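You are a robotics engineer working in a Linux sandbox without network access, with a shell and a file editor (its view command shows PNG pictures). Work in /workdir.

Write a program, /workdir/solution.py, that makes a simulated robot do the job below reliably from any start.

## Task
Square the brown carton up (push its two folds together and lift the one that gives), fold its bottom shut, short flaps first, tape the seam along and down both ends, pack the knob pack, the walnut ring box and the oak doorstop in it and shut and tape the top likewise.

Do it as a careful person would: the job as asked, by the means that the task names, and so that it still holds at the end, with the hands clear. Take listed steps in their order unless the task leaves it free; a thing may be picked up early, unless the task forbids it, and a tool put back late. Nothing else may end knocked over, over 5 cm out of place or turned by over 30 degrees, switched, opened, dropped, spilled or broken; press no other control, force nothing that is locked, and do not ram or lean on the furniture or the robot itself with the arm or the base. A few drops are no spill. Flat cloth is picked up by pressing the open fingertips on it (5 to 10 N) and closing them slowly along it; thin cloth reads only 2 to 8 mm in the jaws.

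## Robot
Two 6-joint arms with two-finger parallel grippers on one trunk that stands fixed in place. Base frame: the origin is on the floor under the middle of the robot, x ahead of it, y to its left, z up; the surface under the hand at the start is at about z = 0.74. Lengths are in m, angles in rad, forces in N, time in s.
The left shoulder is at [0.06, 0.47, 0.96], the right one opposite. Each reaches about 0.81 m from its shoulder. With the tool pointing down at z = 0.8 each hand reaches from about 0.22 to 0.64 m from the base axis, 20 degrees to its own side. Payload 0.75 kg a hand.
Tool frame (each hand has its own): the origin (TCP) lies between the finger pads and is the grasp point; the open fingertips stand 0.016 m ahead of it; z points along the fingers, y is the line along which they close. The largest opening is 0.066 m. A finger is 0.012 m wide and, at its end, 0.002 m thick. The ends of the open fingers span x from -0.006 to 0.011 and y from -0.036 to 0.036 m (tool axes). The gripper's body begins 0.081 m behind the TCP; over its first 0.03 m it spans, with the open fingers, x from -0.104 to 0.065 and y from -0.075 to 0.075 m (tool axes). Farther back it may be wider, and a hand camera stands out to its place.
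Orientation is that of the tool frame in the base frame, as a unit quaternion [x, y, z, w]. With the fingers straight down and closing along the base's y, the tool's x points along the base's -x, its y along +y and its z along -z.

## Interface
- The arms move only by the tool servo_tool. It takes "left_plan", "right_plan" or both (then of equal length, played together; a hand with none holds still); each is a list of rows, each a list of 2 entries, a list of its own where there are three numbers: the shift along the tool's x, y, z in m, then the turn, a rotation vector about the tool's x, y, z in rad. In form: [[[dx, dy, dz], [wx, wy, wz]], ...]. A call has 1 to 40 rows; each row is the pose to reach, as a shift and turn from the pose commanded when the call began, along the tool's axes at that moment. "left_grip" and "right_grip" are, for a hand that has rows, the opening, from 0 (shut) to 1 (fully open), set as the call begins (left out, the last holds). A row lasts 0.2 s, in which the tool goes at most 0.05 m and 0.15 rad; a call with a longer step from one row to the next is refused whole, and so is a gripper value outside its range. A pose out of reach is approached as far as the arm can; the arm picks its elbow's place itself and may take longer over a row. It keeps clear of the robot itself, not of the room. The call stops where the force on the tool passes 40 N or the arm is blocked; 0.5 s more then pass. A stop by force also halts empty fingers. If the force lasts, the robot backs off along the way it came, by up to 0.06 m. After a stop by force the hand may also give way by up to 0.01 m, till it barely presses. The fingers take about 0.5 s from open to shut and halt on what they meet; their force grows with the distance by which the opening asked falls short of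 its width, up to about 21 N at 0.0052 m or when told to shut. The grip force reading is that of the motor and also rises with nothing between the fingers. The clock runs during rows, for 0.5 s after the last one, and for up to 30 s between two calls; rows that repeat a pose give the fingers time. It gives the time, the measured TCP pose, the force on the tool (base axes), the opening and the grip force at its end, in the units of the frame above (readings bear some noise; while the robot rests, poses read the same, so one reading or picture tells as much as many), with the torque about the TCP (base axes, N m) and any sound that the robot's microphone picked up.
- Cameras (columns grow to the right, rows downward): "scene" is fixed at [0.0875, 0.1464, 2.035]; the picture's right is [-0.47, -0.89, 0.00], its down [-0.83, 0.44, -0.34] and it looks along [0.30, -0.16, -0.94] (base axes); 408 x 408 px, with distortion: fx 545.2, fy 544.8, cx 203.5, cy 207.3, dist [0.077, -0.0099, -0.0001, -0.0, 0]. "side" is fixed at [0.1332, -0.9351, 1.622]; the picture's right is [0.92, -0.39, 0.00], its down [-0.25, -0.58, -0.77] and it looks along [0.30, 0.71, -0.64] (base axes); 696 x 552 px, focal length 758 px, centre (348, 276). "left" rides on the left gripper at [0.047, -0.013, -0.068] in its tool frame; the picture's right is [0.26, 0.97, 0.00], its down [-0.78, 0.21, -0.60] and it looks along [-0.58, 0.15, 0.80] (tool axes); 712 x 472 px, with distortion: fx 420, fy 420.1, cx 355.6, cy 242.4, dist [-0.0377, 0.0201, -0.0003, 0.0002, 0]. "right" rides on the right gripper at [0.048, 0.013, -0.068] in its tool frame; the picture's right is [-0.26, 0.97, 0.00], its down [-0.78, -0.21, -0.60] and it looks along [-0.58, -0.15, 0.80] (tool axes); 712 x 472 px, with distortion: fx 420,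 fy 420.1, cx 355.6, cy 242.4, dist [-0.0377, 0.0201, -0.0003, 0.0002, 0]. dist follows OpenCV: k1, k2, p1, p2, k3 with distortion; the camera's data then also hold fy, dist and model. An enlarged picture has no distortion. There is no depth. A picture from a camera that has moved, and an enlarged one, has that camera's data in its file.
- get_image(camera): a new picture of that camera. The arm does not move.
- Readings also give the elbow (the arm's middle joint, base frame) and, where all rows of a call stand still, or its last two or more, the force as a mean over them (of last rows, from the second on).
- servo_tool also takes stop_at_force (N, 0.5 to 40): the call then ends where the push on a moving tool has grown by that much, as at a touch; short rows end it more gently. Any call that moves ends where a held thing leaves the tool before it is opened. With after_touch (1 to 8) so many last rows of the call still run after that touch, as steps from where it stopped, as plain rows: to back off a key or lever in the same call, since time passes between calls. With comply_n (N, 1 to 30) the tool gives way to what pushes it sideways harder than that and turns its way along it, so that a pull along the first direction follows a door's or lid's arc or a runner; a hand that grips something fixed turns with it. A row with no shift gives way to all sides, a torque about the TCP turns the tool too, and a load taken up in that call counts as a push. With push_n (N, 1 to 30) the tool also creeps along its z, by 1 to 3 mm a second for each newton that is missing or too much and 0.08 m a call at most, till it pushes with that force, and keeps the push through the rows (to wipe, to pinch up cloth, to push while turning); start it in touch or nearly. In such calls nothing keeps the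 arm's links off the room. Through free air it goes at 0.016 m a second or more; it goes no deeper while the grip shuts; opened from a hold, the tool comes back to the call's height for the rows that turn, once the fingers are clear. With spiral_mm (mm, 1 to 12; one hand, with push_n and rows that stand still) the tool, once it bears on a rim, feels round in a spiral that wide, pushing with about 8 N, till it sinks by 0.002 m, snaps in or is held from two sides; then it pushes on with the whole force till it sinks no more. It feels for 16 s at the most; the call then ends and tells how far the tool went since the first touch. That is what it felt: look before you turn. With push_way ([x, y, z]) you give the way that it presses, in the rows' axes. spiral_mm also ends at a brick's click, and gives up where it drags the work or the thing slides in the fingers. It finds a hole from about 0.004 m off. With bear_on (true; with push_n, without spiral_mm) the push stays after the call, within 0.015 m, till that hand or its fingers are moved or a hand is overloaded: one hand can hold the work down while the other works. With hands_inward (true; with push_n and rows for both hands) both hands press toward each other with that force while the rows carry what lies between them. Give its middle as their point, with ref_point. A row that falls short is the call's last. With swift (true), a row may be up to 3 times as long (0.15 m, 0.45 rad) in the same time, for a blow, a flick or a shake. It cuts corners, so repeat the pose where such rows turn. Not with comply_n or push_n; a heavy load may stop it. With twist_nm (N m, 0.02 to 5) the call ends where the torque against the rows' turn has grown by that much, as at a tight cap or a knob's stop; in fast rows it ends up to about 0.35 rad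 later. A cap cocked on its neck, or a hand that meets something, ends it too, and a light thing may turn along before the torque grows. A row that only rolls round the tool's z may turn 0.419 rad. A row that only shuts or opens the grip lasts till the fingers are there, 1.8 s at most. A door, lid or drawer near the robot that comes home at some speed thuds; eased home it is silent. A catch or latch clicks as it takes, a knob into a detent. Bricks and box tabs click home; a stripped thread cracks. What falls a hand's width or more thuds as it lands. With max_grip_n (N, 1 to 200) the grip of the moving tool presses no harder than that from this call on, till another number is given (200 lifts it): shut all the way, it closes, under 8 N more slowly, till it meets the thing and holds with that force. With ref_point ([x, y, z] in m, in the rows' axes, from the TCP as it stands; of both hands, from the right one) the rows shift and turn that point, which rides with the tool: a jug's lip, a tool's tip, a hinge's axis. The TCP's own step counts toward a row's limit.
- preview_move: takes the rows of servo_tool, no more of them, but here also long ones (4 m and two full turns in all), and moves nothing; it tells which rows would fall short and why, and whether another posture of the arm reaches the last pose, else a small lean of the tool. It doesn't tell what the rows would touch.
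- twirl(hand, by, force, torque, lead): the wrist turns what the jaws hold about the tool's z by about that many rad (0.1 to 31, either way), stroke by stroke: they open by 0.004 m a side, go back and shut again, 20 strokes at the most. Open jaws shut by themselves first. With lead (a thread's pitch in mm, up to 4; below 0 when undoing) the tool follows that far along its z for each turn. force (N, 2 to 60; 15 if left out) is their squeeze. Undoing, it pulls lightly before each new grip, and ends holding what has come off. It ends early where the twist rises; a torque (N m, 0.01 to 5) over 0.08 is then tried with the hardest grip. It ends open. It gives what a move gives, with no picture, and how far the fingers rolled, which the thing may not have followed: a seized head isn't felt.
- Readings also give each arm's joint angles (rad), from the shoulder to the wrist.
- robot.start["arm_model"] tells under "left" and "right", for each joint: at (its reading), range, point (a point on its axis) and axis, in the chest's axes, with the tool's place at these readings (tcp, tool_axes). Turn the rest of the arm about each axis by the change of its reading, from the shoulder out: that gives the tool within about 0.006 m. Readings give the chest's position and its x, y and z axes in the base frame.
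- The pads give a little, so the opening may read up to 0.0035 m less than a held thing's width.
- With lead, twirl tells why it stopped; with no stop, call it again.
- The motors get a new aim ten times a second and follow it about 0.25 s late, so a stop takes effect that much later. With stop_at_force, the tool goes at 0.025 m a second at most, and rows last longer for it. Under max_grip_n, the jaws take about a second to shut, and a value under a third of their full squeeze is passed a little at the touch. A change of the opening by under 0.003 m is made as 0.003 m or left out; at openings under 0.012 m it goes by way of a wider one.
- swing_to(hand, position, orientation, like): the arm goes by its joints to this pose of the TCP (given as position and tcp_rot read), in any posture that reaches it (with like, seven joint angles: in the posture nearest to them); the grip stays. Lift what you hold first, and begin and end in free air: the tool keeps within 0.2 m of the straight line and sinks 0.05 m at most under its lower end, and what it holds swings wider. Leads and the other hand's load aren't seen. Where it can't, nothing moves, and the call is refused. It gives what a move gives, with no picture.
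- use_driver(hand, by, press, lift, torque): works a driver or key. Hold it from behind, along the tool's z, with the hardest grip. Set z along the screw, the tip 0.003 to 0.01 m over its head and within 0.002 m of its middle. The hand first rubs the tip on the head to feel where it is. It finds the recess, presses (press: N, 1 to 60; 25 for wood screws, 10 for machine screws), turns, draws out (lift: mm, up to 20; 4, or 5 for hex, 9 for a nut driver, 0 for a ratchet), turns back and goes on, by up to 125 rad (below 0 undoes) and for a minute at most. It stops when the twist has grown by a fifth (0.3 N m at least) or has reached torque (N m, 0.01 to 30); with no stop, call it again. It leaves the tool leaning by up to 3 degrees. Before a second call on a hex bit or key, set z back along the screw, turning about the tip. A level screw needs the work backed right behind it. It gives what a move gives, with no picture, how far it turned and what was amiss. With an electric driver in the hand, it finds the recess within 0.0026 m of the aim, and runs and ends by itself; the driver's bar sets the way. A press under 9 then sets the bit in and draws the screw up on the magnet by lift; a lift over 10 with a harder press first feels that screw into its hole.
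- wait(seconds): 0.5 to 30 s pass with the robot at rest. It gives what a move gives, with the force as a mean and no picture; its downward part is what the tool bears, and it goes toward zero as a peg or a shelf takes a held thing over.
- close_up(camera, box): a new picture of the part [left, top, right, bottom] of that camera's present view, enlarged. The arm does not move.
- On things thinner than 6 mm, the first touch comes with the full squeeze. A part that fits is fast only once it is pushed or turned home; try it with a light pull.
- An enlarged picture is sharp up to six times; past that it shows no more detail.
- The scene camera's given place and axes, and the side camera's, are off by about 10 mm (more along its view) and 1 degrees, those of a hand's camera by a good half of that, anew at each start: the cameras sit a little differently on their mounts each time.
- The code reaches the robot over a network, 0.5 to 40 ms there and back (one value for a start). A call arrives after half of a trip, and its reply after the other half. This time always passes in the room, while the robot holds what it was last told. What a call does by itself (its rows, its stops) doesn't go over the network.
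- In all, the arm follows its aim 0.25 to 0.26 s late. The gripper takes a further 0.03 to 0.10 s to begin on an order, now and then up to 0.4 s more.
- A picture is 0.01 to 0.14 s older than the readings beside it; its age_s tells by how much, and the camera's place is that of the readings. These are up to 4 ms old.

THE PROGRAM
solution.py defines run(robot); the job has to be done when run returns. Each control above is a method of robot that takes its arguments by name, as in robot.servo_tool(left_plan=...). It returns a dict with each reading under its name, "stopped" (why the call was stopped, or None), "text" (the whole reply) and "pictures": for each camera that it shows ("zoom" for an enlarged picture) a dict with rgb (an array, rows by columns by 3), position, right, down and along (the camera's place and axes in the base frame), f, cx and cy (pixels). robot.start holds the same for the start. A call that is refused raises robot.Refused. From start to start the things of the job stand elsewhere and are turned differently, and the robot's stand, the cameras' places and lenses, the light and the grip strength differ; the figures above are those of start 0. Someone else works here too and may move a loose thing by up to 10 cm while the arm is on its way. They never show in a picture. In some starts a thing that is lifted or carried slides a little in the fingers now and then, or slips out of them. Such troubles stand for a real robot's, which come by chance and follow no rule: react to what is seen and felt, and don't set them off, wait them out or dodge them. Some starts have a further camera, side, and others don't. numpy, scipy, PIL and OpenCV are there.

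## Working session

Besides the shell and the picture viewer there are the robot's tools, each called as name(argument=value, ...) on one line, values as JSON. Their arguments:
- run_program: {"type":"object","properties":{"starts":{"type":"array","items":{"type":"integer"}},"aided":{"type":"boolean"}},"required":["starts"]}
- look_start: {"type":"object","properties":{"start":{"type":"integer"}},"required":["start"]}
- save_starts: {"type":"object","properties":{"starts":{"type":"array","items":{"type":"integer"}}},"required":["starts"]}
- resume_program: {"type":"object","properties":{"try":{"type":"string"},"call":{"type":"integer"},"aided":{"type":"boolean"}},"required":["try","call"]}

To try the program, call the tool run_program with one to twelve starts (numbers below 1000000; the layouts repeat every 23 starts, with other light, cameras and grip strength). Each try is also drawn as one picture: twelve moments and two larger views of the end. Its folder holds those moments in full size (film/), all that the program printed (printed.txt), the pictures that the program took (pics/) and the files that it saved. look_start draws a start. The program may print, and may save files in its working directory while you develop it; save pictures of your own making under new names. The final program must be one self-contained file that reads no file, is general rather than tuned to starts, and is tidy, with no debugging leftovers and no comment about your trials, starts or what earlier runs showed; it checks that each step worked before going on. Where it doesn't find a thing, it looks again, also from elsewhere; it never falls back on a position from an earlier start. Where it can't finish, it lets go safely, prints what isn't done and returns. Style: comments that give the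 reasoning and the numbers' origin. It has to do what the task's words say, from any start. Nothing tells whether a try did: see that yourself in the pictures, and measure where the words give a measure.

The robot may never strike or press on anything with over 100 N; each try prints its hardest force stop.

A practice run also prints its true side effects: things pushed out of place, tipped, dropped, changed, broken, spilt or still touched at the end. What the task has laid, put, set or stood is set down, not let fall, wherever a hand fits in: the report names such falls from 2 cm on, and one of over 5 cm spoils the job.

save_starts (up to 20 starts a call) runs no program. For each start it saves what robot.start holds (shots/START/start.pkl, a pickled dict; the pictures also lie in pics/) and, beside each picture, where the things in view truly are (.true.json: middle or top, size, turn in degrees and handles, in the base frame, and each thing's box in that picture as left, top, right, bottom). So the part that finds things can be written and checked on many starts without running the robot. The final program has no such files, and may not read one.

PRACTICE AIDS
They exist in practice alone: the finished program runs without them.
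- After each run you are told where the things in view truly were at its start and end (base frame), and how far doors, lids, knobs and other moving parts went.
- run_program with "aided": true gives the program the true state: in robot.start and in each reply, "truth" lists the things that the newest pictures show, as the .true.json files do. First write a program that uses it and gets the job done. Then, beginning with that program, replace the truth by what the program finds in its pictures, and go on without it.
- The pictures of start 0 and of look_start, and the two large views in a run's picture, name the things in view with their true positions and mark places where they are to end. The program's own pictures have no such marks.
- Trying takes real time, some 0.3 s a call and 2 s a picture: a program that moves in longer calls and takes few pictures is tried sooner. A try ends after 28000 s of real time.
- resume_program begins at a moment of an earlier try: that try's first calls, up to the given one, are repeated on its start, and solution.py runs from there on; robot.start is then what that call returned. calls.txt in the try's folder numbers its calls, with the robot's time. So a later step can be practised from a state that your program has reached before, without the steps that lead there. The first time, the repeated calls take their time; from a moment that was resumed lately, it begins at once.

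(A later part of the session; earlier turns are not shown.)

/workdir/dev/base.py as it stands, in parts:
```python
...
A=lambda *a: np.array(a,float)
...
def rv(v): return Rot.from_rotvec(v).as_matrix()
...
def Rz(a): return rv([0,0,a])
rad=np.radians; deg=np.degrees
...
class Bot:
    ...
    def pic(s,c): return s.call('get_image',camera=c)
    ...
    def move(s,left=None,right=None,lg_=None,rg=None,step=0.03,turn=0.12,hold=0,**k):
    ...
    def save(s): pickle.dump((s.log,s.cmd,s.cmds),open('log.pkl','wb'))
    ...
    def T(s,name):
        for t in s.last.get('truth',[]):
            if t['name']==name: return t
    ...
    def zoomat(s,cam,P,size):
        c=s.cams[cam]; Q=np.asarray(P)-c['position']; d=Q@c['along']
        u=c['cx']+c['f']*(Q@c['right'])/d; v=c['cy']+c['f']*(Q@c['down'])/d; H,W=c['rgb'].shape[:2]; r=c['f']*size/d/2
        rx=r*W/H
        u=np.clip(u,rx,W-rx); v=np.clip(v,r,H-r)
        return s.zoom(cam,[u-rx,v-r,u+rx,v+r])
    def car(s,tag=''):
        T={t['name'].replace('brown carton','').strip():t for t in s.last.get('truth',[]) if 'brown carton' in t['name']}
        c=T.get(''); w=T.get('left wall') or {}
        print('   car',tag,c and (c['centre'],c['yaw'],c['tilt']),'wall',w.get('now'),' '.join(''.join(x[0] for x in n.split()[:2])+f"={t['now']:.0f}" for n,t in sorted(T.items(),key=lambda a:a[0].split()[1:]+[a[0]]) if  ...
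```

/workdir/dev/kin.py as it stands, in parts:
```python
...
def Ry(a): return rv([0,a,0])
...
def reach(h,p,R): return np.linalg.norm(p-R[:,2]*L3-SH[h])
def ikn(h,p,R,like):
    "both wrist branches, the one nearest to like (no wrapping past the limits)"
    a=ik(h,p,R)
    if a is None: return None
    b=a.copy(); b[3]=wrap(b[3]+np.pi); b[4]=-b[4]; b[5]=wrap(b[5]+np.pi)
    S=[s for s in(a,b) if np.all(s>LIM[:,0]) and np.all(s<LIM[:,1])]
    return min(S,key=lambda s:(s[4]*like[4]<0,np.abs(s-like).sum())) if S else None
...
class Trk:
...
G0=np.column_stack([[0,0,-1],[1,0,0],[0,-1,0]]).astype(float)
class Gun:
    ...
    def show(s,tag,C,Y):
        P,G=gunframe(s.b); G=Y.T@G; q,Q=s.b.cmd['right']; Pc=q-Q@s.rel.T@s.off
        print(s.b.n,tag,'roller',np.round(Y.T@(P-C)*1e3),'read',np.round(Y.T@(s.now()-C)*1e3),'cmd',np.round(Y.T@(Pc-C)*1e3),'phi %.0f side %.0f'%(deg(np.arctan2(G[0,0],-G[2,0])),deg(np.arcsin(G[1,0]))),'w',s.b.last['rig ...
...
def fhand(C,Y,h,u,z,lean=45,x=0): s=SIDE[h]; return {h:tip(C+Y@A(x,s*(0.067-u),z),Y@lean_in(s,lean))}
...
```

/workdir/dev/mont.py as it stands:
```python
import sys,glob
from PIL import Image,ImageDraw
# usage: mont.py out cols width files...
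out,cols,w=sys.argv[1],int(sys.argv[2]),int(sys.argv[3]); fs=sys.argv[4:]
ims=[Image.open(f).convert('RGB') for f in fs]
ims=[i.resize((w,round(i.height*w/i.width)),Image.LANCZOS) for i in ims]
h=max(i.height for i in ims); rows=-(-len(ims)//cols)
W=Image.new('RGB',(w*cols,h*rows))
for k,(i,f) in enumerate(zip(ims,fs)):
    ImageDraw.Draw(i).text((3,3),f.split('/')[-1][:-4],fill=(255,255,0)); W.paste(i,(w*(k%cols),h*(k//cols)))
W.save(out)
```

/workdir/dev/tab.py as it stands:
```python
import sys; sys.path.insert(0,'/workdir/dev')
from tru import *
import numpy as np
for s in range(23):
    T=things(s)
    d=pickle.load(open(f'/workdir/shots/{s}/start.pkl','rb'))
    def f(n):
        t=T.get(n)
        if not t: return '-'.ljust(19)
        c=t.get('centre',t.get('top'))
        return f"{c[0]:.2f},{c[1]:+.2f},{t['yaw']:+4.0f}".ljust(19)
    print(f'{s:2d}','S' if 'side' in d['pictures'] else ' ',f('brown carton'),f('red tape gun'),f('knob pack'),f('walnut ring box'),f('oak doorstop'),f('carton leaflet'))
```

```bash
cd /workdir; cat dev/base.py; cat dev/kin.py
```

```text
import numpy as np, cv2, pickle, json
from scipy.spatial.transform import Rotation as Rot
np.set_printoptions(precision=4, suppress=True, linewidth=200)
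START=0
A=lambda *a: np.array(a,float)
def unit(v): v=np.asarray(v,float); return v/np.linalg.norm(v)
def rv(v): return Rot.from_rotvec(v).as_matrix()
def lg(R): return Rot.from_matrix(R).as_rotvec()
def Rz(a): return rv([0,0,a])
rad=np.radians; deg=np.degrees
def frame(z,y):
    z=unit(z); y=np.asarray(y,float); y=unit(y-z*(y@z)); return np.column_stack([np.cross(y,z),y,z])
DOWN=frame([0,0,-1],[0,1,0])
class Bot:
    def __init__(s,robot,res=None):
        s.r=robot; s.cams=pickle.load(open(f"/workdir/shots/{START}/start.pkl","rb"))["pictures"]; s.last=robot.start; s.n=0; s.log=[]
        s.cmd={h:s.pose(h) for h in('left','right')}
        s.cmds={}
        if res:
            d=pickle.load(open(f'/workdir/runs/{res[0]}/log.pkl','rb')); s.n=res[1]
            if len(d)>2: s.cmds={k:v for k,v in d[2].items() if k<=s.n}; s.cmd=dict(s.cmds[max(s.cmds)])
            else: s.cmd=d[1]; s.cmds[s.n]=dict(s.cmd)
    def pose(s,h): return np.array(s.last[h+'_position'],float),Rot.from_quat(s.last[h+'_tcp_rot']).as_matrix()
    def call(s,name,**k):
        r=getattr(s.r,name)(**k); s.n+=1
        if 'left_position' in r: s.last=r
        s.log.append((name,k,{a:b for a,b in r.items() if a!='pictures'},{c:{a:b for a,b in p.items() if a!='rgb'} for c,p in r.get('pictures',{}).items()}))
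        return r
    def pic(s,c): return s.call('get_image',camera=c)
    def zoom(s,c,box): return s.call('close_up',camera=c,box=[int(b) for b in box])
    def move(s,left=None,right=None,lg_=None,rg=None,step=0.03,turn=0.12,hold=0,**k):
        W={h:(w if isinstance(w,list) else [w]) for h,w in(('left',left),('right',right)) if w is not None}
        n=max(len(w) for w in W.values()); P={h:[] for h in W}; cur=dict(s.cmd)
        for i in range(n):
            T={h:w[min(i,len(w)-1)] for h,w in W.items()}
            T={h:(np.asarray(t[0],float),cur[h][1] if t[1] is None else t[1]) for h,t in T.items()}
            m=max(1,*[int(np.ceil(max(np.linalg.norm(T[h][0]-cur[h][0])/step,np.linalg.norm(lg(cur[h][1].T@T[h][1]))/turn)-1e-6)) for h in W])
            for h in W:
                (p,R),(q,Q)=cur[h],T[h]; w=lg(R.T@Q)
                P[h]+=[(p+(q-p)*j/m,R@rv(w*j/m)) for j in range(1,m+1)]; cur[h]=T[h]
        for h in W: P[h]+=[P[h][-1]]*hold
        N=len(next(iter(P.values())))
        for a in range(0,N,40):
            kw=dict(k)
            for h in W:
                p,R=s.cmd[h]
                kw[h+'_plan']=[[list(map(float,R.T@(q-p))),list(map(float,lg(R.T@Q)))] for q,Q in P[h][a:a+40]]
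            if lg_ is not None: kw['left_grip']=lg_
            if rg is not None: kw['right_grip']=rg
            r=s.call('servo_tool',**kw)
            for h in W: s.cmd[h]=P[h][min(a+40,N)-1]
            for key in r:
                if 'out of reach' in key: print('  REACH',key[:5],str(r[key])[:150]); s.cmd[key.split()[0]]=s.pose(key.split()[0])
            if r['stopped']:
                print('  STOP',r['stopped'])
                for h in s.cmd: s.cmd[h]=s.pose(h)
                s.cmds[s.n]=dict(s.cmd); break
            s.cmds[s.n]=dict(s.cmd)
        return r
    def show(s,tag='',hands=('left','right')):
        for h in hands:
            p,R=s.pose(h); q,Q=s.cmd[h]
            print(f"{s.n} {tag} {h[0]} p{np.round(p,3)} e{np.round((p-q)*1e3,0)} r{np.round(deg(lg(R@Q.T)),1)} F{s.last[h+'_wrist_force']} w{s.last[h+'_grip_width']}")
    def save(s): pickle.dump((s.log,s.cmd,s.cmds),open('log.pkl','wb'))
    def goto(s,left=None,right=None,tol=0.002,it=3,**k):
        T={h:t for h,t in(('left',left),('right',right)) if t is not None}
        r=s.move(left=left,right=right,hold=1,**k)
        for i in range(it):
            W={}
            for h,(q,Q) in T.items():
                p,R=s.pose(h); e=q-p; w=lg(Q@R.T)
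                if np.linalg.norm(e)>tol or np.linalg.norm(w)>0.015: W[h]=(s.cmd[h][0]+e,rv(w)@s.cmd[h][1])
            if not W or r['stopped']: break
            r=s.move(**W,hold=1)
        return r
    def T(s,name):
        for t in s.last.get('truth',[]):
            if t['name']==name: return t
    def gun(s,tag=''):
        t=s.T('red tape gun')
        if t: print('   gun',tag,t['centre'],t['handles'][0],'yaw',t['yaw'],'tilt',t['tilt'],t['foot_top_z'],'tq',s.last['right_torque'],'w',s.last['right_grip_width'])
    def zoomat(s,cam,P,size):
        c=s.cams[cam]; Q=np.asarray(P)-c['position']; d=Q@c['along']
        u=c['cx']+c['f']*(Q@c['right'])/d; v=c['cy']+c['f']*(Q@c['down'])/d; H,W=c['rgb'].shape[:2]; r=c['f']*size/d/2
        rx=r*W/H
        u=np.clip(u,rx,W-rx); v=np.clip(v,r,H-r)
        return s.zoom(cam,[u-rx,v-r,u+rx,v+r])
    def car(s,tag=''):
        T={t['name'].replace('brown carton','').strip():t for t in s.last.get('truth',[]) if 'brown carton' in t['name']}
        c=T.get(''); w=T.get('left wall') or {}
        print('   car',tag,c and (c['centre'],c['yaw'],c['tilt']),'wall',w.get('now'),' '.join(''.join(x[0] for x in n.split()[:2])+f"={t['now']:.0f}" for n,t in sorted(T.items(),key=lambda a:a[0].split()[1:]+[a[0]]) if 'flap' in n))
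SH={'left':A(0.06,0.47,0.96),'right':A(0.06,-0.47,0.96)}
SG={'left':-1,'right':1}
L1,L2,L3,BEND=0.3059,0.300,0.1997,0.1974
LIM=np.array([[-3.05,3.05],[-1.815,1.2217],[0.035,3.106],[-3.05,3.05],[-1.83,2.199],[-3.05,3.05]])
def Ry(a): return rv([0,a,0])
def Rx(a): return rv([a,0,0])
TOOL0=np.array([[0,0,1],[0,1,0],[-1,0,0.]])
def fk(h,q,full=False):
    g=SG[h]; R=Rz(g*q[0]); e=SH[h]+R@Ry(q[1]+BEND)@A(0,0,L1)
    R=R@Ry(q[1]+q[2]-np.pi/2); w=e+R@A(L2,0,0)
    R=R@Rx(g*q[3])@Ry(q[4])@Rx(g*q[5])@TOOL0
    return (w+R[:,2]*L3,R,e,w) if full else (w+R[:,2]*L3,R)
def wrap(a): return (a+np.pi)%(2*np.pi)-np.pi
def ik(h,p,R,like=None):
    g=SG[h]; w=p-R[:,2]*L3-SH[h]; d=np.linalg.norm(w)
    if d>L1+L2-1e-4: return None
    az=np.arctan2(w[1],w[0]); el=np.arctan2(w[2],np.hypot(w[0],w[1]))
    a1=np.arccos((L1**2+d*d-L2**2)/(2*L1*d)); a2=np.arccos((L2**2+d*d-L1**2)/(2*L2*d))
    q1=np.pi/2-el-a1-BEND; pit=a2-el; q2=pit+np.pi/2-q1
    M=(Rz(az)@Ry(pit)).T@R@TOOL0.T
    b=np.arccos(np.clip(M[0,0],-1,1)); a=np.arctan2(M[1,0],-M[2,0]); c=np.arctan2(M[0,1],M[0,2])
    S=[A(g*az,q1,q2,g*a,b,g*c),A(g*az,q1,q2,g*wrap(a+np.pi),-b,g*wrap(c+np.pi))]
    like=np.zeros(6) if like is None else like
    for s in S:
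        s[3]=like[3]+wrap(s[3]-like[3]); s[5]=like[5]+wrap(s[5]-like[5])
    return min(S,key=lambda s:abs(s[3]-like[3]))
def joints(r,h): return np.delete(np.array(r[h+'_joint angles'],float),2)
def reach(h,p,R): return np.linalg.norm(p-R[:,2]*L3-SH[h])
def ikn(h,p,R,like):
    "both wrist branches, the one nearest to like (no wrapping past the limits)"
    a=ik(h,p,R)
    if a is None: return None
    b=a.copy(); b[3]=wrap(b[3]+np.pi); b[4]=-b[4]; b[5]=wrap(b[5]+np.pi)
    S=[s for s in(a,b) if np.all(s>LIM[:,0]) and np.all(s<LIM[:,1])]
    return min(S,key=lambda s:(s[4]*like[4]<0,np.abs(s-like).sum())) if S else None
def jmove(b,left=None,right=None,like=None,**k):
    T={h:t for h,t in(('left',left),('right',right)) if t is not None}; Q={}
    for h,t in T.items():
        q0=ik(h,*b.cmd[h],like=joints(b.last,h)); q1=ikn(h,*t,like=np.zeros(6) if like is None else like[h]); Q[h]=(q0,q1)
        assert q1 is not None,('unreachable',h,reach(h,*t))
    n=max(2,int(max(np.abs(q[1]-q[0]).max() for q in Q.values())/0.1))
    return b.move(**{h:[fk(h,q0+(q1-q0)*i/n) for i in range(1,n+1)] for h,(q0,q1) in Q.items()},step=0.045,turn=0.14,**k)
KJ=A(72,225,220,95,140,30)
def jac(h,q):
    p,R=fk(h,q); J=np.zeros((6,6))
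    for i in range(6):
        d=q.copy(); d[i]+=1e-6; a,B=fk(h,d); J[:3,i]=(a-p)/1e-6; J[3:,i]=lg(B@R.T)/1e-6
    return J
def push(h,p,R,F):
    q=ik(h,p,R); J=jac(h,q); d=J@(J[:3].T@np.asarray(F,float)/KJ)
    return p+d[:3],rv(d[3:])@R
UP={h:A(0,0,0,0,1.5,0) for h in SH}
SIDE={'left':1,'right':-1}
def tip(p,R): return (np.asarray(p,float)-R[:,2]*0.016,R)
class Trk:
    def __init__(s,b): s.b=b; s.bias={h:np.zeros(3) for h in SH}
    def go(s,L,gain=0.0,mask=A(1,1,1),lim=0.03,**k):
        L=L if isinstance(L,list) else [L]; k.setdefault('hold',1)
        r=s.b.move(**{h:[(w[h][0]+s.bias[h],w[h][1]) for w in L] for h in L[0]},**k)
        for h in L[0]:
            s.bias[h]=np.clip(s.bias[h]+gain*mask*(L[-1][h][0]-s.b.pose(h)[0]),-lim,lim)
        return r
    def settle(s,w,n=2,**k):
        for i in range(n+1):
            s.go(w,gain=0.9 if i<n else 0,**k)
            if max(np.linalg.norm(w[h][0]-s.b.pose(h)[0]) for h in w)<0.0015: break
    def zero(s):
        for h in s.bias: s.bias[h]=np.zeros(3)
def centre(b):
    l,r=b.T('brown carton left wall'),b.T('brown carton right wall')
    p,q=A(*l['centre']),A(*r['centre']); d=p-q
    return (p+q)/2,np.arctan2(-d[0],d[1])
def arc(a,r,t=0.005): a=rad(a); return r*np.sin(a)-t*np.cos(a), r*np.cos(a)+t*np.sin(a)
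def short_flaps(b,C,yaw):
    T=Trk(b); Y=Rz(yaw)
    def hands(u,z,lean=25): return {h:tip(C+Y@A(0,s*(0.097-u),z-0.004),Y@Rx(-s*rad(lean))@DOWN) for h,s in SIDE.items()}
    T.go(hands(-0.025,0.09),lg_=0,rg=0); T.settle(hands(-0.02,0.042),1)
    for A_ in ((0,15,30),(45,60,75),(90,105,120),(135,150),(155,)):
        T.go([hands(*arc(a,0.042),np.interp(a,[100,140],[25,10])) for a in A_],gain=0.8,step=0.008); b.car(A_[-1])
    b.show(); b.call('wait',seconds=10)
    T.go([hands(*arc(a,0.042),np.interp(a,[100,140],[25,10])) for a in (130,110,90)],step=0.012); T.zero(); T.go(hands(0.04,0.09)); b.car('rel')
def long_hands(C,Y,u,z,dy=0,lean=48,out=18):
    return {h:tip(C+Y@A(-s*(0.067-u),s*dy,z),Y@Ry(-s*rad(out))@frame([0,-s*np.sin(rad(lean)),-np.cos(rad(lean))],[s,0,0])) for h,s in SIDE.items()}
def long_flaps(b,C,yaw):
    T=Trk(b); Y=Rz(yaw)
    jmove(b,**long_hands(C,Y,-0.025,0.1,0.03),like=UP); T.settle(long_hands(C,Y,-0.02,0.048),1)
    for A_ in ((0,10,20),(30,40),(50,60),(70,80),(90,)):
        T.go([long_hands(C,Y,*arc(a,0.048,0.004)) for a in A_],gain=0.8,step=0.008); b.car(A_[-1])
    T.go(long_hands(C,Y,0.048,0)); b.car('dn'); b.show()
    return T
def centre(b):
    l,r=b.T('brown carton left wall'),b.T('brown carton right wall')
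    p,q=A(*l['centre']),A(*r['centre']); d=p-q
    return (p+q)/2,np.arctan2(-d[0],d[1])
def lean_in(s,l,flip=1): return frame([0,-s*np.sin(rad(l)),-np.cos(rad(l))],[-s*flip,0,0])
def gunpose(P,phi,lam=60,Y=np.eye(3),sw=None):
    "tool pose for the roller centre at P, gun leaning phi toward travel (-x of Y), tool leaning lam toward -y"
    G=Y@Ry(-rad(phi))
    return (P+G@A(0.033,0,0.235),G@Rx(rad(lam))@Rz(-np.pi/2)@DOWN)
def gunframe(b):
    t=b.T('red tape gun'); p,R=b.pose('right'); c=A(*t['centre']); d=c-A(*t['handles'][0])
    gy=R[:,1]; gx=unit(d-gy*(d@gy)); G=np.column_stack([gx,gy,np.cross(gx,gy)])
    return c+G@A(0.141,-0.05,0),G
G0=np.column_stack([[0,0,-1],[1,0,0],[0,-1,0]]).astype(float)
class Gun:
    def __init__(s,b): s.b=b; s.fit()
    def fit(s):
        P,G=gunframe(s.b); p,R=s.b.pose('right'); s.off=G.T@(p-P); s.rel=G.T@R
    def pose(s,P,phi,Y=np.eye(3)):
        G=Y@Ry(-rad(phi))@G0; return (P+G@s.off,G@s.rel)
    def now(s):
        p,R=s.b.pose('right'); G=R@s.rel.T; return p-G@s.off
    def show(s,tag,C,Y):
        P,G=gunframe(s.b); G=Y.T@G; q,Q=s.b.cmd['right']; Pc=q-Q@s.rel.T@s.off
        print(s.b.n,tag,'roller',np.round(Y.T@(P-C)*1e3),'read',np.round(Y.T@(s.now()-C)*1e3),'cmd',np.round(Y.T@(Pc-C)*1e3),'phi %.0f side %.0f'%(deg(np.arctan2(G[0,0],-G[2,0])),deg(np.arcsin(G[1,0]))),'w',s.b.last['right_grip_width'],s.b.last.get('sound',''))
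def turn(b,E,to):
    C,yaw=centre(b); C[2]=E[2]
    def pin(C,yaw,z): return (C+Rz(yaw)@A(-0.067,0,z),Rz(yaw-np.pi/2)@DOWN)
    T=Trk(b); T.settle({'right':pin(C,yaw,0.1)},1,rg=0.6); T.go({'right':pin(C,yaw,0.04)},gain=0.8); T.go({'right':pin(C,yaw,0.04)},rg=0,hold=3)
    T.go([{'right':pin(C+(E-C)*f,yaw+(to-yaw)*f,0.042)} for f in np.linspace(0,1,16)[1:]],gain=0.8)
    T.go({'right':pin(E,to,0.042)},rg=0.5,hold=2); T.zero(); T.go({'right':pin(E,to,0.12)}); b.car('turned')
def fhand(C,Y,h,u,z,lean=45,x=0): s=SIDE[h]; return {h:tip(C+Y@A(x,s*(0.067-u),z),Y@lean_in(s,lean))}
def long_flaps(b,C,Y):
    T=Trk(b)
    def hands(u,z): return {**fhand(C,Y,'left',u,z),**fhand(C,Y,'right',u,z)}
    jmove(b,**hands(-0.04,0.11),like=UP,lg_=1,rg=1); print(joints(b.last,'left'),joints(b.last,'right'))
    T.settle(hands(-0.025,0.046),1)
    for A_ in ((0,10,20),(30,40),(50,60),(70,80),(90,)):
        T.go([hands(*arc(a,0.046,0.007)) for a in A_],gain=0.8,step=0.008)
    T.go(hands(0.046,0.002)); b.car('dn'); print(joints(b.last,'left'),joints(b.last,'right'))
    for h in SH: T.bias[h]*=0.6
    T.go(fhand(C,Y,'right',0.032,0.002),step=0.008)
    T.go([fhand(C,Y,'left',0.05,0.018,55),fhand(C,Y,'left',0.08,0.018,58,0.01)],step=0.008)
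    T.go(fhand(C,Y,'left',0.08,-0.012,58,0.01),step=0.008)
    T.go(fhand(C,Y,'right',0.0,0.09)); b.car('held'); b.show()
def pick_gun(b,c0,yaw,at=-0.094):
    G=Rz(yaw); R=G@DOWN; g=c0+G@A(at,-0.017,0.029)
    jmove(b,right=(g+A(0,0,0.2),R),like=UP,rg=0.8)
    b.goto(right=(g+A(0,0,0.07),R),it=1); b.pic('scene')
    b.goto(right=(g,R),step=0.015,it=2)
    b.move(right=b.cmd['right'],rg=0,hold=4); p=b.cmd['right'][0]
    b.move(right=[(p+G@A(0.24*(1-np.cos(a)),0,0.24*np.sin(a)),R) for a in np.linspace(0.1,1.0,10)]+[(p+G@A(0.13,0,0.32),R)],step=0.02,hold=3); b.gun()
def gunframe(b):
    t=b.T('red tape gun'); p,R=b.pose('right'); c=A(*t['centre']); d=c-A(*t['handles'][0])
    gz=unit(np.cross(d,R[:,1])); gx=rv(-gz*np.arctan2(17,94))@unit(d); G=np.column_stack([gx,np.cross(gz,gx),gz])
    return c+G@A(0.141,-0.05,0),G
def gunframe(b):
    t=b.T('red tape gun'); p,R=b.pose('right'); c=A(*t['centre']); d=c-A(*t['handles'][0])
    gz=unit(np.cross(d,-R[:,1])); gx=rv(-gz*np.arctan2(17,94))@unit(d); G=np.column_stack([gx,np.cross(gz,gx),gz])
    return c+G@A(0.141,-0.05,0),G
def pick_gun(b,c0,yaw,at=-0.046):
    G=Rz(yaw); R=G@Rz(np.pi)@DOWN; g=c0+G@A(at,-0.017,0.036)
    jmove(b,right=(g+A(0,0,0.2),R),like=UP,rg=0.7)
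    b.goto(right=(g+A(0,0,0.07),R),it=1); b.pic('scene')
    b.goto(right=(g,R),step=0.015,it=2)
    b.move(right=b.cmd['right'],rg=0,hold=4); p=b.cmd['right'][0]; b.show('grip',['right']); b.gun()
    b.move(right=[(p+G@A(0.2*(1-np.cos(a)),0,0.2*np.sin(a)),R) for a in np.linspace(0.1,0.8,8)]+[(p+G@A(0.06,0,0.27),R)],step=0.02,hold=3); b.show('lift',['right']); b.gun()
```

```bash
cd /workdir; cat dev/e36.py; tail -30 runs/049_start13/calls.txt; cat runs/049_start13/printed.txt; cat dev/mk.sh dev/lastm.sh; python dev/tab.py
```

```text
START=13
def run(robot):
    b=Bot(robot,('043_start13',90))
    pick_gun(b,A(0.434,-0.461,0.74),rad(10)); b.pic('side'); b.pic('right')
    C=A(0.3785,-0.0345,0.902); Y=Rz(rad(-32))
    jmove(b,right=(A(0.42,-0.38,1.05),Y@Rz(np.pi/2)@DOWN),like=UP,hold=1); b.pic('scene'); b.gun('yaw')
    g=Gun(b); print(g.off,deg(lg(g.rel)))
    b.move(right=g.pose(C+Y@A(0.18,-0.05,0),-20,Y),hold=1); g.show('',C,Y); b.gun(); g.fit(); print(g.off,deg(lg(g.rel)),joints(b.last,'right'))
    T=Trk(b); T.bias['right']=A(0,0,0.008)
    def go(x,z,phi,step=0.008):
        r=T.go({'right':g.pose(C+Y@A(x,0,z),phi,Y)},step=step); g.show('%.2f'%(A(*b.last['right_torque'])@Y[:,1]),C,Y)
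    go(0.135,-0.03,-45,0.02); b.pic('side'); b.pic('scene')
    for d in (0.01,0.02,0.03,0.04): go(0.1115-d,-0.03,-45)
    b.car(); b.pic('side')
    b.save()
83 137.9 s servo_tool
84 139.5 s servo_tool
85 140.6 s servo_tool
86 141.6 s servo_tool
87 142.7 s servo_tool
88 144.8 s servo_tool
89 146.4 s servo_tool
90 147.9 s servo_tool
91 151.5 s servo_tool
92 153.2 s servo_tool
93 154.2 s servo_tool
94 154.2 s get_image
95 156.0 s servo_tool
96 156.9 s servo_tool
97 157.9 s servo_tool
98 159.6 s servo_tool
99 163.8 s servo_tool
100 163.8 s get_image
101 163.8 s get_image
102 172.0 s servo_tool
103 172.1 s get_image
104 174.8 s servo_tool
105 176.6 s servo_tool
106 176.6 s get_image
107 176.6 s get_image
108 178.4 s servo_tool
109 179.5 s servo_tool
110 180.7 s servo_tool
111 181.8 s servo_tool
112 181.9 s get_image
98 grip r p[ 0.391 -0.486  0.775] e[4. 6. 1.] r[ 1.  -0.4  0.1] F[1.9, 0.2, 2.0] w0.0217
   gun  [0.434, -0.461, 0.769] [0.345, -0.494, 0.769] yaw 10.0 tilt 0 [0.74, 0.798] tq [0.15, 0.08, -0.03] w 0.0217
99 lift r p[ 0.444 -0.481  1.028] e[ -2.   1. -17.] r[1.  2.5 0.2] F[-0.6, 0.0, -7.2] w0.0217
   gun  [0.484, -0.456, 1.0] [0.406, -0.487, 1.044] yaw 10.0 tilt 28 [0.901, 1.1] tq [-0.09, 0.18, 0.04] w 0.0217
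   gun yaw [0.41, -0.426, 1.015] [0.444, -0.349, 1.058] yaw -125.0 tilt 27 [0.917, 1.113] tq [0.3, -0.15, -0.08] w 0.0217
[-0.1921  0.0328  0.0038] [-174.5401   -2.2726  -42.4704]
104  roller [178. -59. -11.] read [178. -59. -10.] cmd [180. -50.   0.] phi -21 side -1 w 0.0217 
   gun  [0.582, -0.229, 1.005] [0.598, -0.237, 1.098] yaw 151.0 tilt 89 [0.839, 1.171] tq [-0.08, 0.0, 0.07] w 0.0217
[-0.1924  0.0319  0.0034] [-174.4501   -2.2888  -42.8142] [ 0.159  0.386  1.407  1.152  0.988 -1.148]
105 -0.30 roller [137.  -7. -33.] read [136.  -6. -33.] cmd [135.   0. -22.] phi -45 side -1 w 0.0217 
108 -0.34 roller [112.  -6. -43.] read [110.  -6. -42.] cmd [102.   0. -22.] phi -45 side -1 w 0.0217 
109 -0.43 roller [111.  -8. -45.] read [109.  -6. -43.] cmd [ 91.  -0. -22.] phi -44 side -0 w 0.0217 
110 -0.63 roller [111.  -7. -47.] read [108.  -8. -42.] cmd [ 82.   0. -22.] phi -43 side 1 w 0.0217 
111 -0.77 roller [111.  -9. -54.] read [102.  -8. -42.] cmd [ 72.   0. -22.] phi -40 side 1 w 0.0224 
   car  ([0.34, -0.089, 0.854], -32.0, 90) wall 87.0 bb=87 fb=90 lb=90 rb=90 bt=0 ft=2 rt=-0
#!/bin/bash
cat /workdir/dev/base.py /workdir/dev/kin.py "$@" > /workdir/solution.py
#!/bin/bash
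# usage: lastm.sh n cols width [pattern]
d=$(ls -d /workdir/runs/* | tail -1)
python3 /workdir/dev/mont.py /workdir/dev/m.png $2 $3 $(ls $d/pics/*${4}.png | grep -v /000_ | tail -$1)
 0 S 0.39,-0.11,  -2     0.46,-0.46, +14     0.33,+0.20,-173     0.60,+0.18,-127     0.39,+0.10, +30     0.75,-0.15, -90    
 1 S 0.46,-0.09,-110     -                   0.57,+0.14, +24     0.36,+0.08, +71     0.40,+0.20,-154     -                  
 2 S 0.35,-0.09, -94     -                   0.53,+0.06,  +8     0.40,+0.08, -30     0.36,+0.20,+122     -                  
 3 S 0.50,-0.12,-101     0.47,-0.42,  +6     0.50,+0.04, -12     0.31,+0.14, -36     0.47,+0.19,+162     -                  
 4 S 0.47,-0.10,-105     0.46,-0.46, +14     0.43,+0.09,+160     0.31,-0.01, -89     0.51,+0.17,  +7     0.75,-0.16, -92    
 5 S 0.41,-0.12,-118     0.42,-0.41, +10     0.56,+0.19,-176     0.39,+0.21, -65     0.45,+0.09, +39     0.73,-0.16, -93    
 6 S 0.32,-0.14,-101     0.41,-0.54, +15     0.52,-0.07, -52     0.36,+0.03,+142     0.49,+0.10,-169     0.71,-0.25, -90    
 7 S 0.39,-0.14, -90     -                   0.46,+0.03,+169     0.33,+0.15,  -8     0.48,+0.12,-165     -                  
 8 S 0.35,-0.22, -78     0.43,-0.50, +10     0.55,-0.03, -77     0.55,+0.09,-135     0.37,+0.05,+115     0.70,-0.26, -89    
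 9 S -                   0.47,-0.54, +11     0.42,-0.04, +14     0.40,+0.05, -91     0.50,+0.09,+129     -                  
10 S 0.46,-0.19, -74     0.46,-0.49,  +5     0.52,+0.02,+136     0.33,-0.01,  +9     0.46,+0.12,+167     0.74,-0.21, -90    
11 S 0.41,-0.07, -68     -                   0.60,+0.12, -99     0.35,+0.15,+140     0.47,+0.14,  -4     -                  
12 S 0.41,-0.15, -78     -                   0.49,+0.05,+176     0.55,+0.13, -49     0.34,+0.13,+179     -                  
13 S 0.39,-0.09, -90     0.43,-0.46, +10     0.55,+0.01, +97     0.39,+0.18, +20     0.47,+0.12, +88     0.72,-0.15, -90    
14 S 0.42,-0.13, -81     0.50,-0.44, +15     0.61,+0.05, -90     0.37,+0.04, -61     0.47,+0.19,+178     0.82,-0.15, -90    
15 S 0.47,-0.12,-103     0.47,-0.44, +18     0.57,+0.12, +60     0.32,+0.05,  +0     0.48,+0.12, -94     -                  
16 S 0.39,-0.19, -90     -                   0.43,-0.01, -11     0.33,-0.05, +31     0.31,+0.07, +31     -                  
17 S 0.41,-0.17, -92     0.47,-0.48,  +1     0.59,-0.14,+108     0.31,+0.08,+121     0.50,+0.01,-101     0.75,-0.25, -89    
18 S 0.34,-0.10, -21     0.42,-0.37,  +3     0.43,+0.05,+142     0.32,+0.13, +68     0.47,+0.22, -31     0.71,-0.09, -87    
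19 S 0.47,-0.13,-105     -                   0.50,+0.05,-122     0.59,+0.17,+112     0.45,+0.17,  -4     -                  
20 S 0.44,-0.14, -90     -                   0.61,-0.05,+121     0.32,+0.12, +63     0.55,+0.15,+141     -                  
21 S 0.36,-0.20,-110     -                   0.38,-0.03, +15     0.32,+0.09, -55     0.51,+0.03,-110     -                  
22 S 0.39,-0.12, -98     -                   0.55,+0.02,  +0     0.58,+0.19,-159     0.37,+0.10, -85     -                  
```

View /workdir/start0/pics/000_side.png

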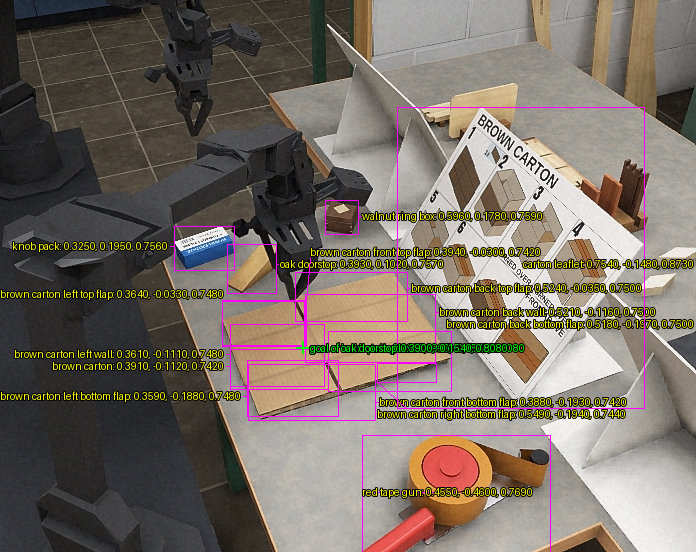

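```bash
cd /workdir; cat > dev/t4.py <<'E'
exec(open('/workdir/dev/base.py').read()); exec(open('/workdir/dev/kin.py').read())
off=A(-0.1924,0.0319,0.0034); rel=rv(rad(A(-174.45,-2.29,-42.81)))
def pose(P,phi,Y): G=Y@Ry(-rad(phi))@G0; return (P+G@off,G@rel)
for C,yaw in ((A(0.3785,-0.0345,0.902),-32),(A(0.3785,-0.0345,0.84),-32),(A(0.37,-0.06,0.902),-40),(A(0.37,-0.06,0.84),-40)):
    Y=Rz(rad(yaw)); q=A(0.159,0.386,1.407,1.152,0.988,-1.148); print(C,yaw)
    for x,z,phi in ((0.135,-0.035,-45),(0.135,-0.035,-55),(0.135,-0.035,-65),(0.09,0.02,-40),(0,0.01,0),(-0.09,0.02,30),(-0.135,-0.01,55),(-0.135,-0.04,65),(-0.11,-0.05,75),(-0.11,-0.05,35)):
        p,R=pose(C+Y@A(x,0,z),phi,Y); s=ikn('right',p,R,q)
        if s is not None: q=s
        print('  ',x,z,phi,np.round(p,3),'reach %.3f'%reach('right',p,R),None if s is None else np.round(s,2))
E
python dev/t4.py
```

```text
[ 0.3785 -0.0345  0.902 ] -32
   0.135 -0.035 -45 [ 0.626 -0.193  0.98 ] reach 0.541 [ 0.18  0.75  1.13  1.33  1.11 -0.94]
   0.135 -0.035 -55 [ 0.64  -0.202  0.951] reach 0.557 [ 0.14  0.89  1.01  1.39  1.2  -0.83]
   0.135 -0.035 -65 [ 0.65  -0.208  0.919] reach 0.571 [ 0.12  1.03  0.88  1.45  1.28 -0.72]
   0.09 0.02 -40 [ 0.579 -0.164  1.049] reach 0.516 [ 0.26  0.51  1.3   1.28  1.02 -0.9 ]
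   0 0.01 0 [ 0.404 -0.054  1.104] reach 0.434 [ 0.82  0.04  1.74  0.51  0.32 -0.6 ]
   -0.09 0.02 30 [0.242 0.047 1.105] reach 0.454 [ 1.45  0.14  1.65 -1.2   0.69  0.82]
   -0.135 -0.01 55 [0.144 0.108 1.028] reach 0.490 [ 1.73  0.5   1.46 -1.48  1.07  0.84]
   -0.135 -0.04 65 [0.126 0.119 0.972] reach 0.497 [ 1.77  0.67  1.42 -1.58  1.17  0.85]
   -0.11 -0.05 75 [0.133 0.115 0.933] reach 0.492 [ 1.77  0.77  1.44 -1.69  1.23  0.85]
   -0.11 -0.05 35 [0.212 0.066 1.028] reach 0.438 [ 1.54  0.29  1.72 -1.47  0.76  1.12]
[ 0.3785 -0.0345  0.84  ] -32
   0.135 -0.035 -45 [ 0.626 -0.193  0.918] reach 0.535 [ 0.18  0.84  1.18  1.4   1.08 -1.09]
   0.135 -0.035 -55 [ 0.64  -0.202  0.889] reach 0.555 [ 0.14  0.99  1.02  1.43  1.18 -0.96]
   0.135 -0.035 -65 [ 0.65  -0.208  0.857] reach 0.574 [ 0.12  1.16  0.85  1.48  1.27 -0.81]
   0.09 0.02 -40 [ 0.579 -0.164  0.987] reach 0.500 [ 0.26  0.58  1.4   1.38  0.98 -1.09]
   0 0.01 0 [ 0.404 -0.054  1.042] reach 0.404 [ 0.82  0.1   1.88  1.08  0.18 -1.19]
   -0.09 0.02 30 [0.242 0.047 1.043] reach 0.427 [ 1.45  0.21  1.78 -1.43  0.64  1.12]
   -0.135 -0.01 55 [0.144 0.108 0.966] reach 0.478 [ 1.73  0.6   1.52 -1.57  1.06  1.02]
   -0.135 -0.04 65 [0.126 0.119 0.91 ] reach 0.495 [ 1.77  0.79  1.43 -1.64  1.17  1.  ]
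   -0.11 -0.05 75 [0.133 0.115 0.871] reach 0.497 [ 1.77  0.91  1.42 -1.73  1.25  0.97]
   -0.11 -0.05 35 [0.212 0.066 0.966] reach 0.422 [ 1.54  0.39  1.8  -1.66  0.76  1.38]
[ 0.37  -0.06   0.902] -40
   0.135 -0.035 -45 [ 0.593 -0.251  0.98 ] reach 0.478 [ 0.09  0.53  1.52  1.44  1.03 -1.12]
   0.135 -0.035 -55 [ 0.606 -0.262  0.951] reach 0.492 [ 0.05  0.66  1.44  1.5   1.13 -1.05]
   0.135 -0.035 -65 [ 0.615 -0.27   0.919] reach 0.505 [ 0.02  0.79  1.37  1.55  1.22 -0.97]
   0.09 0.02 -40 [ 0.55  -0.216  1.049] reach 0.458 [ 0.19  0.31  1.63  1.37  0.92 -1.02]
   0 0.01 0 [ 0.392 -0.083  1.104] reach 0.409 [ 0.86 -0.06  1.86 -0.01  0.26 -0.02]
   -0.09 0.02 30 [0.246 0.039 1.105] reach 0.464 [ 1.48  0.18  1.6  -1.21  0.86  0.89]
   -0.135 -0.01 55 [0.158 0.114 1.028] reach 0.517 [ 1.72  0.6   1.29 -1.41  1.2   0.78]
   -0.135 -0.04 65 [0.141 0.128 0.972] reach 0.528 [ 1.76  0.77  1.22 -1.5   1.28  0.76]
   -0.11 -0.05 75 [0.148 0.122 0.933] reach 0.523 [ 1.75  0.86  1.25 -1.59  1.33  0.75]
   -0.11 -0.05 35 [0.219 0.062 1.028] reach 0.455 [ 1.56  0.34  1.64 -1.4   0.91  1.11]
[ 0.37 -0.06  0.84] -40
   0.135 -0.035 -45 [ 0.593 -0.251  0.918] reach 0.470 [ 0.09  0.64  1.56  1.54  1.02 -1.3 ]
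   0.135 -0.035 -55 [ 0.606 -0.262  0.889] reach 0.490 [ 0.05  0.78  1.46  1.56  1.13 -1.2 ]
   0.135 -0.035 -65 [ 0.615 -0.27   0.857] reach 0.509 [ 0.02  0.93  1.35  1.59  1.22 -1.09]
   0.09 0.02 -40 [ 0.55  -0.216  0.987] reach 0.440 [ 0.19  0.4   1.71  1.51  0.9  -1.25]
   0 0.01 0 [ 0.392 -0.083  1.042] reach 0.376 [ 0.86  0.    2.   -0.06  0.05  0.03]
   -0.09 0.02 30 [0.246 0.039 1.043] reach 0.437 [ 1.48  0.24  1.73 -1.38  0.8   1.14]
   -0.135 -0.01 55 [0.158 0.114 0.966] reach 0.507 [ 1.72  0.69  1.36 -1.47  1.18  0.94]
   -0.135 -0.04 65 [0.141 0.128 0.91 ] reach 0.526 [ 1.76  0.88  1.24 -1.53  1.27  0.89]
   -0.11 -0.05 75 [0.148 0.122 0.871] reach 0.528 [ 1.75  0.99  1.23 -1.62  1.33  0.85]
   -0.11 -0.05 35 [0.219 0.062 0.966] reach 0.439 [ 1.56  0.44  1.72 -1.53  0.89  1.33]
```

```bash
cd /workdir; cat > dev/e37.py <<'E'
START=13
def run(robot):
    b=Bot(robot,('049_start13',105))
    C=A(0.3785,-0.0345,0.902); Y=Rz(rad(-32)); b.pic('scene')
    g=Gun(b); T=Trk(b); T.bias['right']=A(0,0,0.008)
    def go(L,step=0.008,tag=''):
        r=T.go([{'right':g.pose(C+Y@A(x,0,z),phi,Y)} for x,z,phi in L],step=step,turn=0.06); g.show(tag+' %.2f'%(A(*b.last['right_torque'])@Y[:,1]),C,Y)
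    go([(0.125,-0.028,-62)],0.02)
    go([(0.085,-0.028,-62)]); b.pic('side')
    go([(0.085,-0.005,-62)])
    go([(0.105,0.02,-55)]); go([(0.095,0.022,-40)])
    go([(0.085,0.0,-25)]); b.pic('side')
    go([(0.04,-0.004,-10)]); b.car(); b.zoomat('scene',C,0.3)
    L=Trk(b); L.go([fhand(C,Y,'left',0.08,0.02,58,0.01),fhand(C,Y,'left',0.018,0.02,50,0.0)],step=0.01); L.go(fhand(C,Y,'left',0.018,-0.015,50,0.0),step=0.008); b.car(); b.show('',['left'])
    go([(-0.02,-0.004,0)]); go([(-0.085,-0.004,20)]); b.pic('side'); b.zoomat('scene',C,0.3)
    go([(-0.105,0.005,40)]); go([(-0.115,0.0,60)]); go([(-0.10,-0.02,68)]); go([(-0.08,-0.03,68)]); b.pic('side')
    go([(-0.08,-0.05,68)]); b.car(); b.pic('side'); b.zoomat('scene',C,0.3)
    go([(-0.09,-0.05,50)]); go([(-0.09,-0.05,35)]);  b.pic('side'); b.zoomat('scene',C,0.3)
    go([(-0.09,-0.05,25)]); b.car()
    go([(-0.15,-0.04,25)]);  b.zoomat('side',C,0.4); b.zoomat('scene',C,0.3)
    go([(-0.15,0.06,10)]); go([(-0.1,0.1,0)]); b.car()
    b.move(right=(A(0.42,-0.38,1.1),b.cmd['right'][1]),left=(b.cmd['left'][0]+A(0,0.1,0.15),None)); b.zoomat('side',C,0.3); b.zoomat('scene',C,0.3); b.car()
    print([k for k in b.last]); b.save()
E
dev/mk.sh dev/e37.py
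```

```text
(no output)
```

resume_program(try="049_start13", call=105, aided=true)

```text
start 13: the program ran to its end; ended at 233 s after 38 calls; force stops 0; side effects: parcel left is still touched; parcel gun is still touched; picture: runs/050_start13/film.png
truly, at the start (base frame, m): brown carton middle [0.39, -0.09, 0.742], turned -90.0 degrees; knob pack middle [0.55, 0.005, 0.756], turned 97.0 degrees; brown carton inside top [0.348, -0.09, 0.808], turned -90.0 degrees; walnut ring box middle [0.393, 0.183, 0.759], turned 20.0 degrees; oak doorstop middle [0.466, 0.117, 0.757], turned 88.0 degrees; brown carton front bottom flap middle [0.309, -0.09, 0.742], turned to 0.0 degrees (shut 90.0, open 0.0); brown carton left bottom flap middle [0.313, -0.06, 0.748], turned to 0.0 degrees (shut 90.0, open 0.0); brown carton back bottom flap middle [0.309, -0.22, 0.75], turned to 0.0 degrees (shut 90.0, open 0.0); brown carton left wall middle [0.39, -0.06, 0.748], turned to 2.0 degrees (shut 90.0, open 0.0); brown carton back wall middle [0.39, -0.22, 0.75], turned to 178.0 degrees (shut 90.0, open 0.0); brown carton left top flap middle [0.467, -0.06, 0.748], turned to 0.0 degrees (shut 90.0, open 0.0); brown carton front top flap middle [0.471, -0.09, 0.742], turned to 0.0 degrees (shut 90.0, open 0.0); brown carton back top flap middle [0.471, -0.22, 0.75], turned to 0.0 degrees (shut 90.0, open 0.0); red tape gun middle [0.434, -0.461, 0.769], turned 10.0 degrees; carton leaflet middle [0.719, -0.155, 0.873], turned -90.0 degrees
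truly, at the end (base frame, m): brown carton middle [0.252, -0.034, 0.854], turned -36.0 degrees; knob pack middle [0.598, 0.008, 0.756], turned 90.0 degrees; brown carton inside top [0.291, 0.02, 0.896], turned -36.0 degrees; walnut ring box middle [0.393, 0.183, 0.759], turned 20.0 degrees; oak doorstop middle [0.466, 0.117, 0.757], turned 88.0 degrees; red tape gun middle [0.42, -0.405, 1.038], turned -128.0 degrees; brown carton back bottom flap middle [0.313, 0.047, 0.904], turned to 86.5 degrees (shut 90.0, open 0.0); brown carton back wall middle [0.332, 0.073, 0.854], turned to 91.1 degrees (shut 90.0, open 0.0); brown carton right bottom flap middle [0.344, -0.017, 0.898], turned to 89.6 degrees (shut 90.0, open 0.0); brown carton left bottom flap middle [0.24, 0.057, 0.898], turned to 89.6 degrees (shut 90.0, open 0.0); brown carton front bottom flap middle [0.272, -0.007, 0.902], turned to 90.0 degrees (shut 90.0, open 0.0); brown carton right wall middle [0.371, -0.037, 0.854], turned to 88.9 degrees (shut 90.0, open 0.0); brown carton left wall middle [0.214, 0.077, 0.854], turned to 88.9 degrees (shut 90.0, open 0.0); brown carton back top flap middle [0.332, 0.073, 0.773], turned to -0.0 degrees (shut 90.0, open 0.0); brown carton left top flap middle [0.214, 0.077, 0.777], turned to 0.0 degrees (shut 90.0, open 0.0); drawer leaflet middle [0.711, 0.3, 0.873], turned 90.0 degrees
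truly, parts that move: brown carton front bottom flap turns from 90 (shut) to 0 (open) degrees: 0 at the start, 0 to 90.4 on the way, 90 at the end; brown carton left bottom flap turns from 90 (shut) to 0 (open) degrees: 0 at the start, 0 to 90 on the way, 89.6 at the end; brown carton back bottom flap turns from 90 (shut) to 0 (open) degrees: 0 at the start, 0 to 86.6 on the way, 86.5 at the end; brown carton left wall turns from 90 (shut) to 0 (open) degrees: 2 at the start, 2 to 88.9 on the way, 88.9 at the end; brown carton back wall turns from 90 (shut) to 0 (open) degrees: 178 at the start, 91.1 to 178 on the way, 91.1 at the end; brown carton left top flap turns from 90 (shut) to 0 (open) degrees: 0 at the start, 0 to 0 on the way, 0 at the end; brown carton front top flap turns from 90 (shut) to 0 (open) degrees: 0 at the start, 0 to 2.5 on the way, 1.1 at the end; brown carton back top flap turns from 90 (shut) to 0 (open) degrees: 0 at the start, -0.2 to 0.2 on the way, -0 at the end
  car  ([0.339, -0.088, 0.854], -32.0, 90) wall 87.0 bb=87 fb=90 lb=90 rb=90 bt=0 ft=2 lt=0
   car  ([0.291, -0.057, 0.854], -29.0, 90) wall 87.0 bb=87 fb=90 lb=90 rb=90 bt=0 ft=1 lt=0
118  l p[0.412 0.012 0.918] e[ 2. -5. 20.] r[-2.  -0.4  0.3] F[3.4, -0.9, 11.0] w0.0657
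119  -0.54 roller [ 11.  -6. -19.] read [  3.  -5. -12.] cmd [-20.   0.   4.] phi 4 side -2 w 0.022 
120  -0.98 roller [ -2. -20.  11.] read [-48.  -5.   2.] cmd [-85.   0.   4.] phi 37 side -6 w 0.0255 
123  -0.03 roller [-71. -19.  17.] read [-97.  -3.  10.] cmd [-105.    0.   13.] phi 49 side -5 w 0.0232 
124  -0.05 roller [-88. -19.  16.] read [-107.   -3.    5.] cmd [-115.    0.    8.] phi 68 side -5 w 0.0228 
125  -0.79 roller [-81. -21.  15.] read [-97.   5.   1.] cmd [-100.    0.  -12.] phi 77 side -7 w 0.0228 
126  -1.03 roller [-59. -22.  16.] read [-80.   4. -14.] cmd [-80.  -0. -22.] phi 83 side -7 w 0.0239 
128  -1.17 roller [-58. -24.  15.] read [-81.   7. -22.] cmd [-80.  -0. -42.] phi 85 side -7 w 0.0251 
   car  ([0.252, -0.033, 0.854], -36.0, 90) wall 88.9 bb=87 fb=90 lb=90 rb=90 bt=0 ft=1 lt=0
131  -1.38 roller [-47. -30.  15.] read [-86.   7. -26.] cmd [-90.   0. -42.] phi 72 side -9 w 0.0266 
132  -1.49 roller [-30. -33.  15.] read [-85.  10. -23.] cmd [-90.   0. -42.] phi 60 side -10 w 0.0277 
135  -1.54 roller [-18. -35.  15.] read [-83.  11. -18.] cmd [-90.   0. -42.] phi 52 side -10 w 0.0289 
   car  ([0.252, -0.034, 0.854], -36.0, 90) wall 88.9 bb=87 fb=90 lb=90 rb=90 bt=-0 ft=1 lt=0
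136  -1.21 roller [-64. -46.  16.] read [-131.    5.  -19.] cmd [-150.    0.  -32.] phi 52 side -13 w 0.0293 
139  0.14 roller [-159.  -92.   57.] read [-151.   -8.   43.] cmd [-150.    0.   68.] phi 10 side -29 w 0.0217 
140  0.07 roller [-106.  -88.   98.] read [-102.   -6.   84.] cmd [-100.   -0.  108.] phi -0 side -29 w 0.0217 
   car  ([0.252, -0.034, 0.854], -36.0, 90) wall 88.9 bb=86 fb=90 lb=90 rb=90 bt=-0 ft=1 lt=0
   car  ([0.252, -0.034, 0.854], -36.0, 90) wall 88.9 bb=86 fb=90 lb=90 rb=90 bt=-0 ft=1 lt=0
['stopped', 'text', 'time_s', 'left_position', 'left_tcp_rot', 'left_wrist_force', 'left_torque', 'left_grip_width', 'left_grasp_force', 'left_joint angles', 'left_elbow', 'right_position', 'right_tcp_rot', 'right_wrist_force', 'right_torque', 'right_grip_width', 'right_grasp_force', 'right_joint angles', 'right_elbow', "left joints allow a turn about the tool's z of", "right joints allow a turn about the tool's z of", 'chest position', 'chest axes', 'truth', 'pictures']
```

```bash
cd /workdir; head -14 runs/050_start13/printed.txt; ls runs/050_start13/pics/*.png | xargs -n1 basename | tr '\n' ' '; dev/lastm.sh 14 4 480
```

```text
107  -0.31 roller [121.  -2. -31.] read [120.  -2. -31.] cmd [125.  -0. -20.] phi -62 side -1 w 0.0217 
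108  -0.56 roller [110.  -4. -45.] read [108.  -5. -40.] cmd [ 85.  -0. -20.] phi -61 side 2 w 0.0217 
110  -0.74 roller [109.  -4. -28.] read [108.  -6. -22.] cmd [85. -0.  3.] phi -61 side 2 w 0.0217 
111  -0.28 roller [110.  -3.  -1.] read [108.  -5.   4.] cmd [105.  -0.  28.] phi -55 side 0 w 0.0217 
112  -0.07 roller [106.  -2.   8.] read [103.  -3.  13.] cmd [95. -0. 30.] phi -40 side -0 w 0.0217 
113  -0.44 roller [110.  -5. -14.] read [106.  -6. -10.] cmd [85.  0.  8.] phi -24 side -0 w 0.0217 
115  -1.01 roller [111.  -9. -23.] read [ 78.  -7. -12.] cmd [40. -0.  4.] phi 3 side -2 w 0.0239 
   car  ([0.339, -0.088, 0.854], -32.0, 90) wall 87.0 bb=87 fb=90 lb=90 rb=90 bt=0 ft=2 lt=0
   car  ([0.291, -0.057, 0.854], -29.0, 90) wall 87.0 bb=87 fb=90 lb=90 rb=90 bt=0 ft=1 lt=0
118  l p[0.412 0.012 0.918] e[ 2. -5. 20.] r[-2.  -0.4  0.3] F[3.4, -0.9, 11.0] w0.0657
119  -0.54 roller [ 11.  -6. -19.] read [  3.  -5. -12.] cmd [-20.   0.   4.] phi 4 side -2 w 0.022 
120  -0.98 roller [ -2. -20.  11.] read [-48.  -5.   2.] cmd [-85.   0.   4.] phi 37 side -6 w 0.0255 
123  -0.03 roller [-71. -19.  17.] read [-97.  -3.  10.] cmd [-105.    0.   13.] phi 49 side -5 w 0.0232 
124  -0.05 roller [-88. -19.  16.] read [-107.   -3.    5.] cmd [-115.    0.    8.] phi 68 side -5 w 0.0228 
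142_scene.png 145_side.png 151_side.png 153_zoom.png 159_side.png 160_zoom.png 166_side.png 168_side.png 169_zoom.png 173_side.png 174_zoom.png 177_zoom.png 178_zoom.png 183_zoom.png 184_zoom.png 
```

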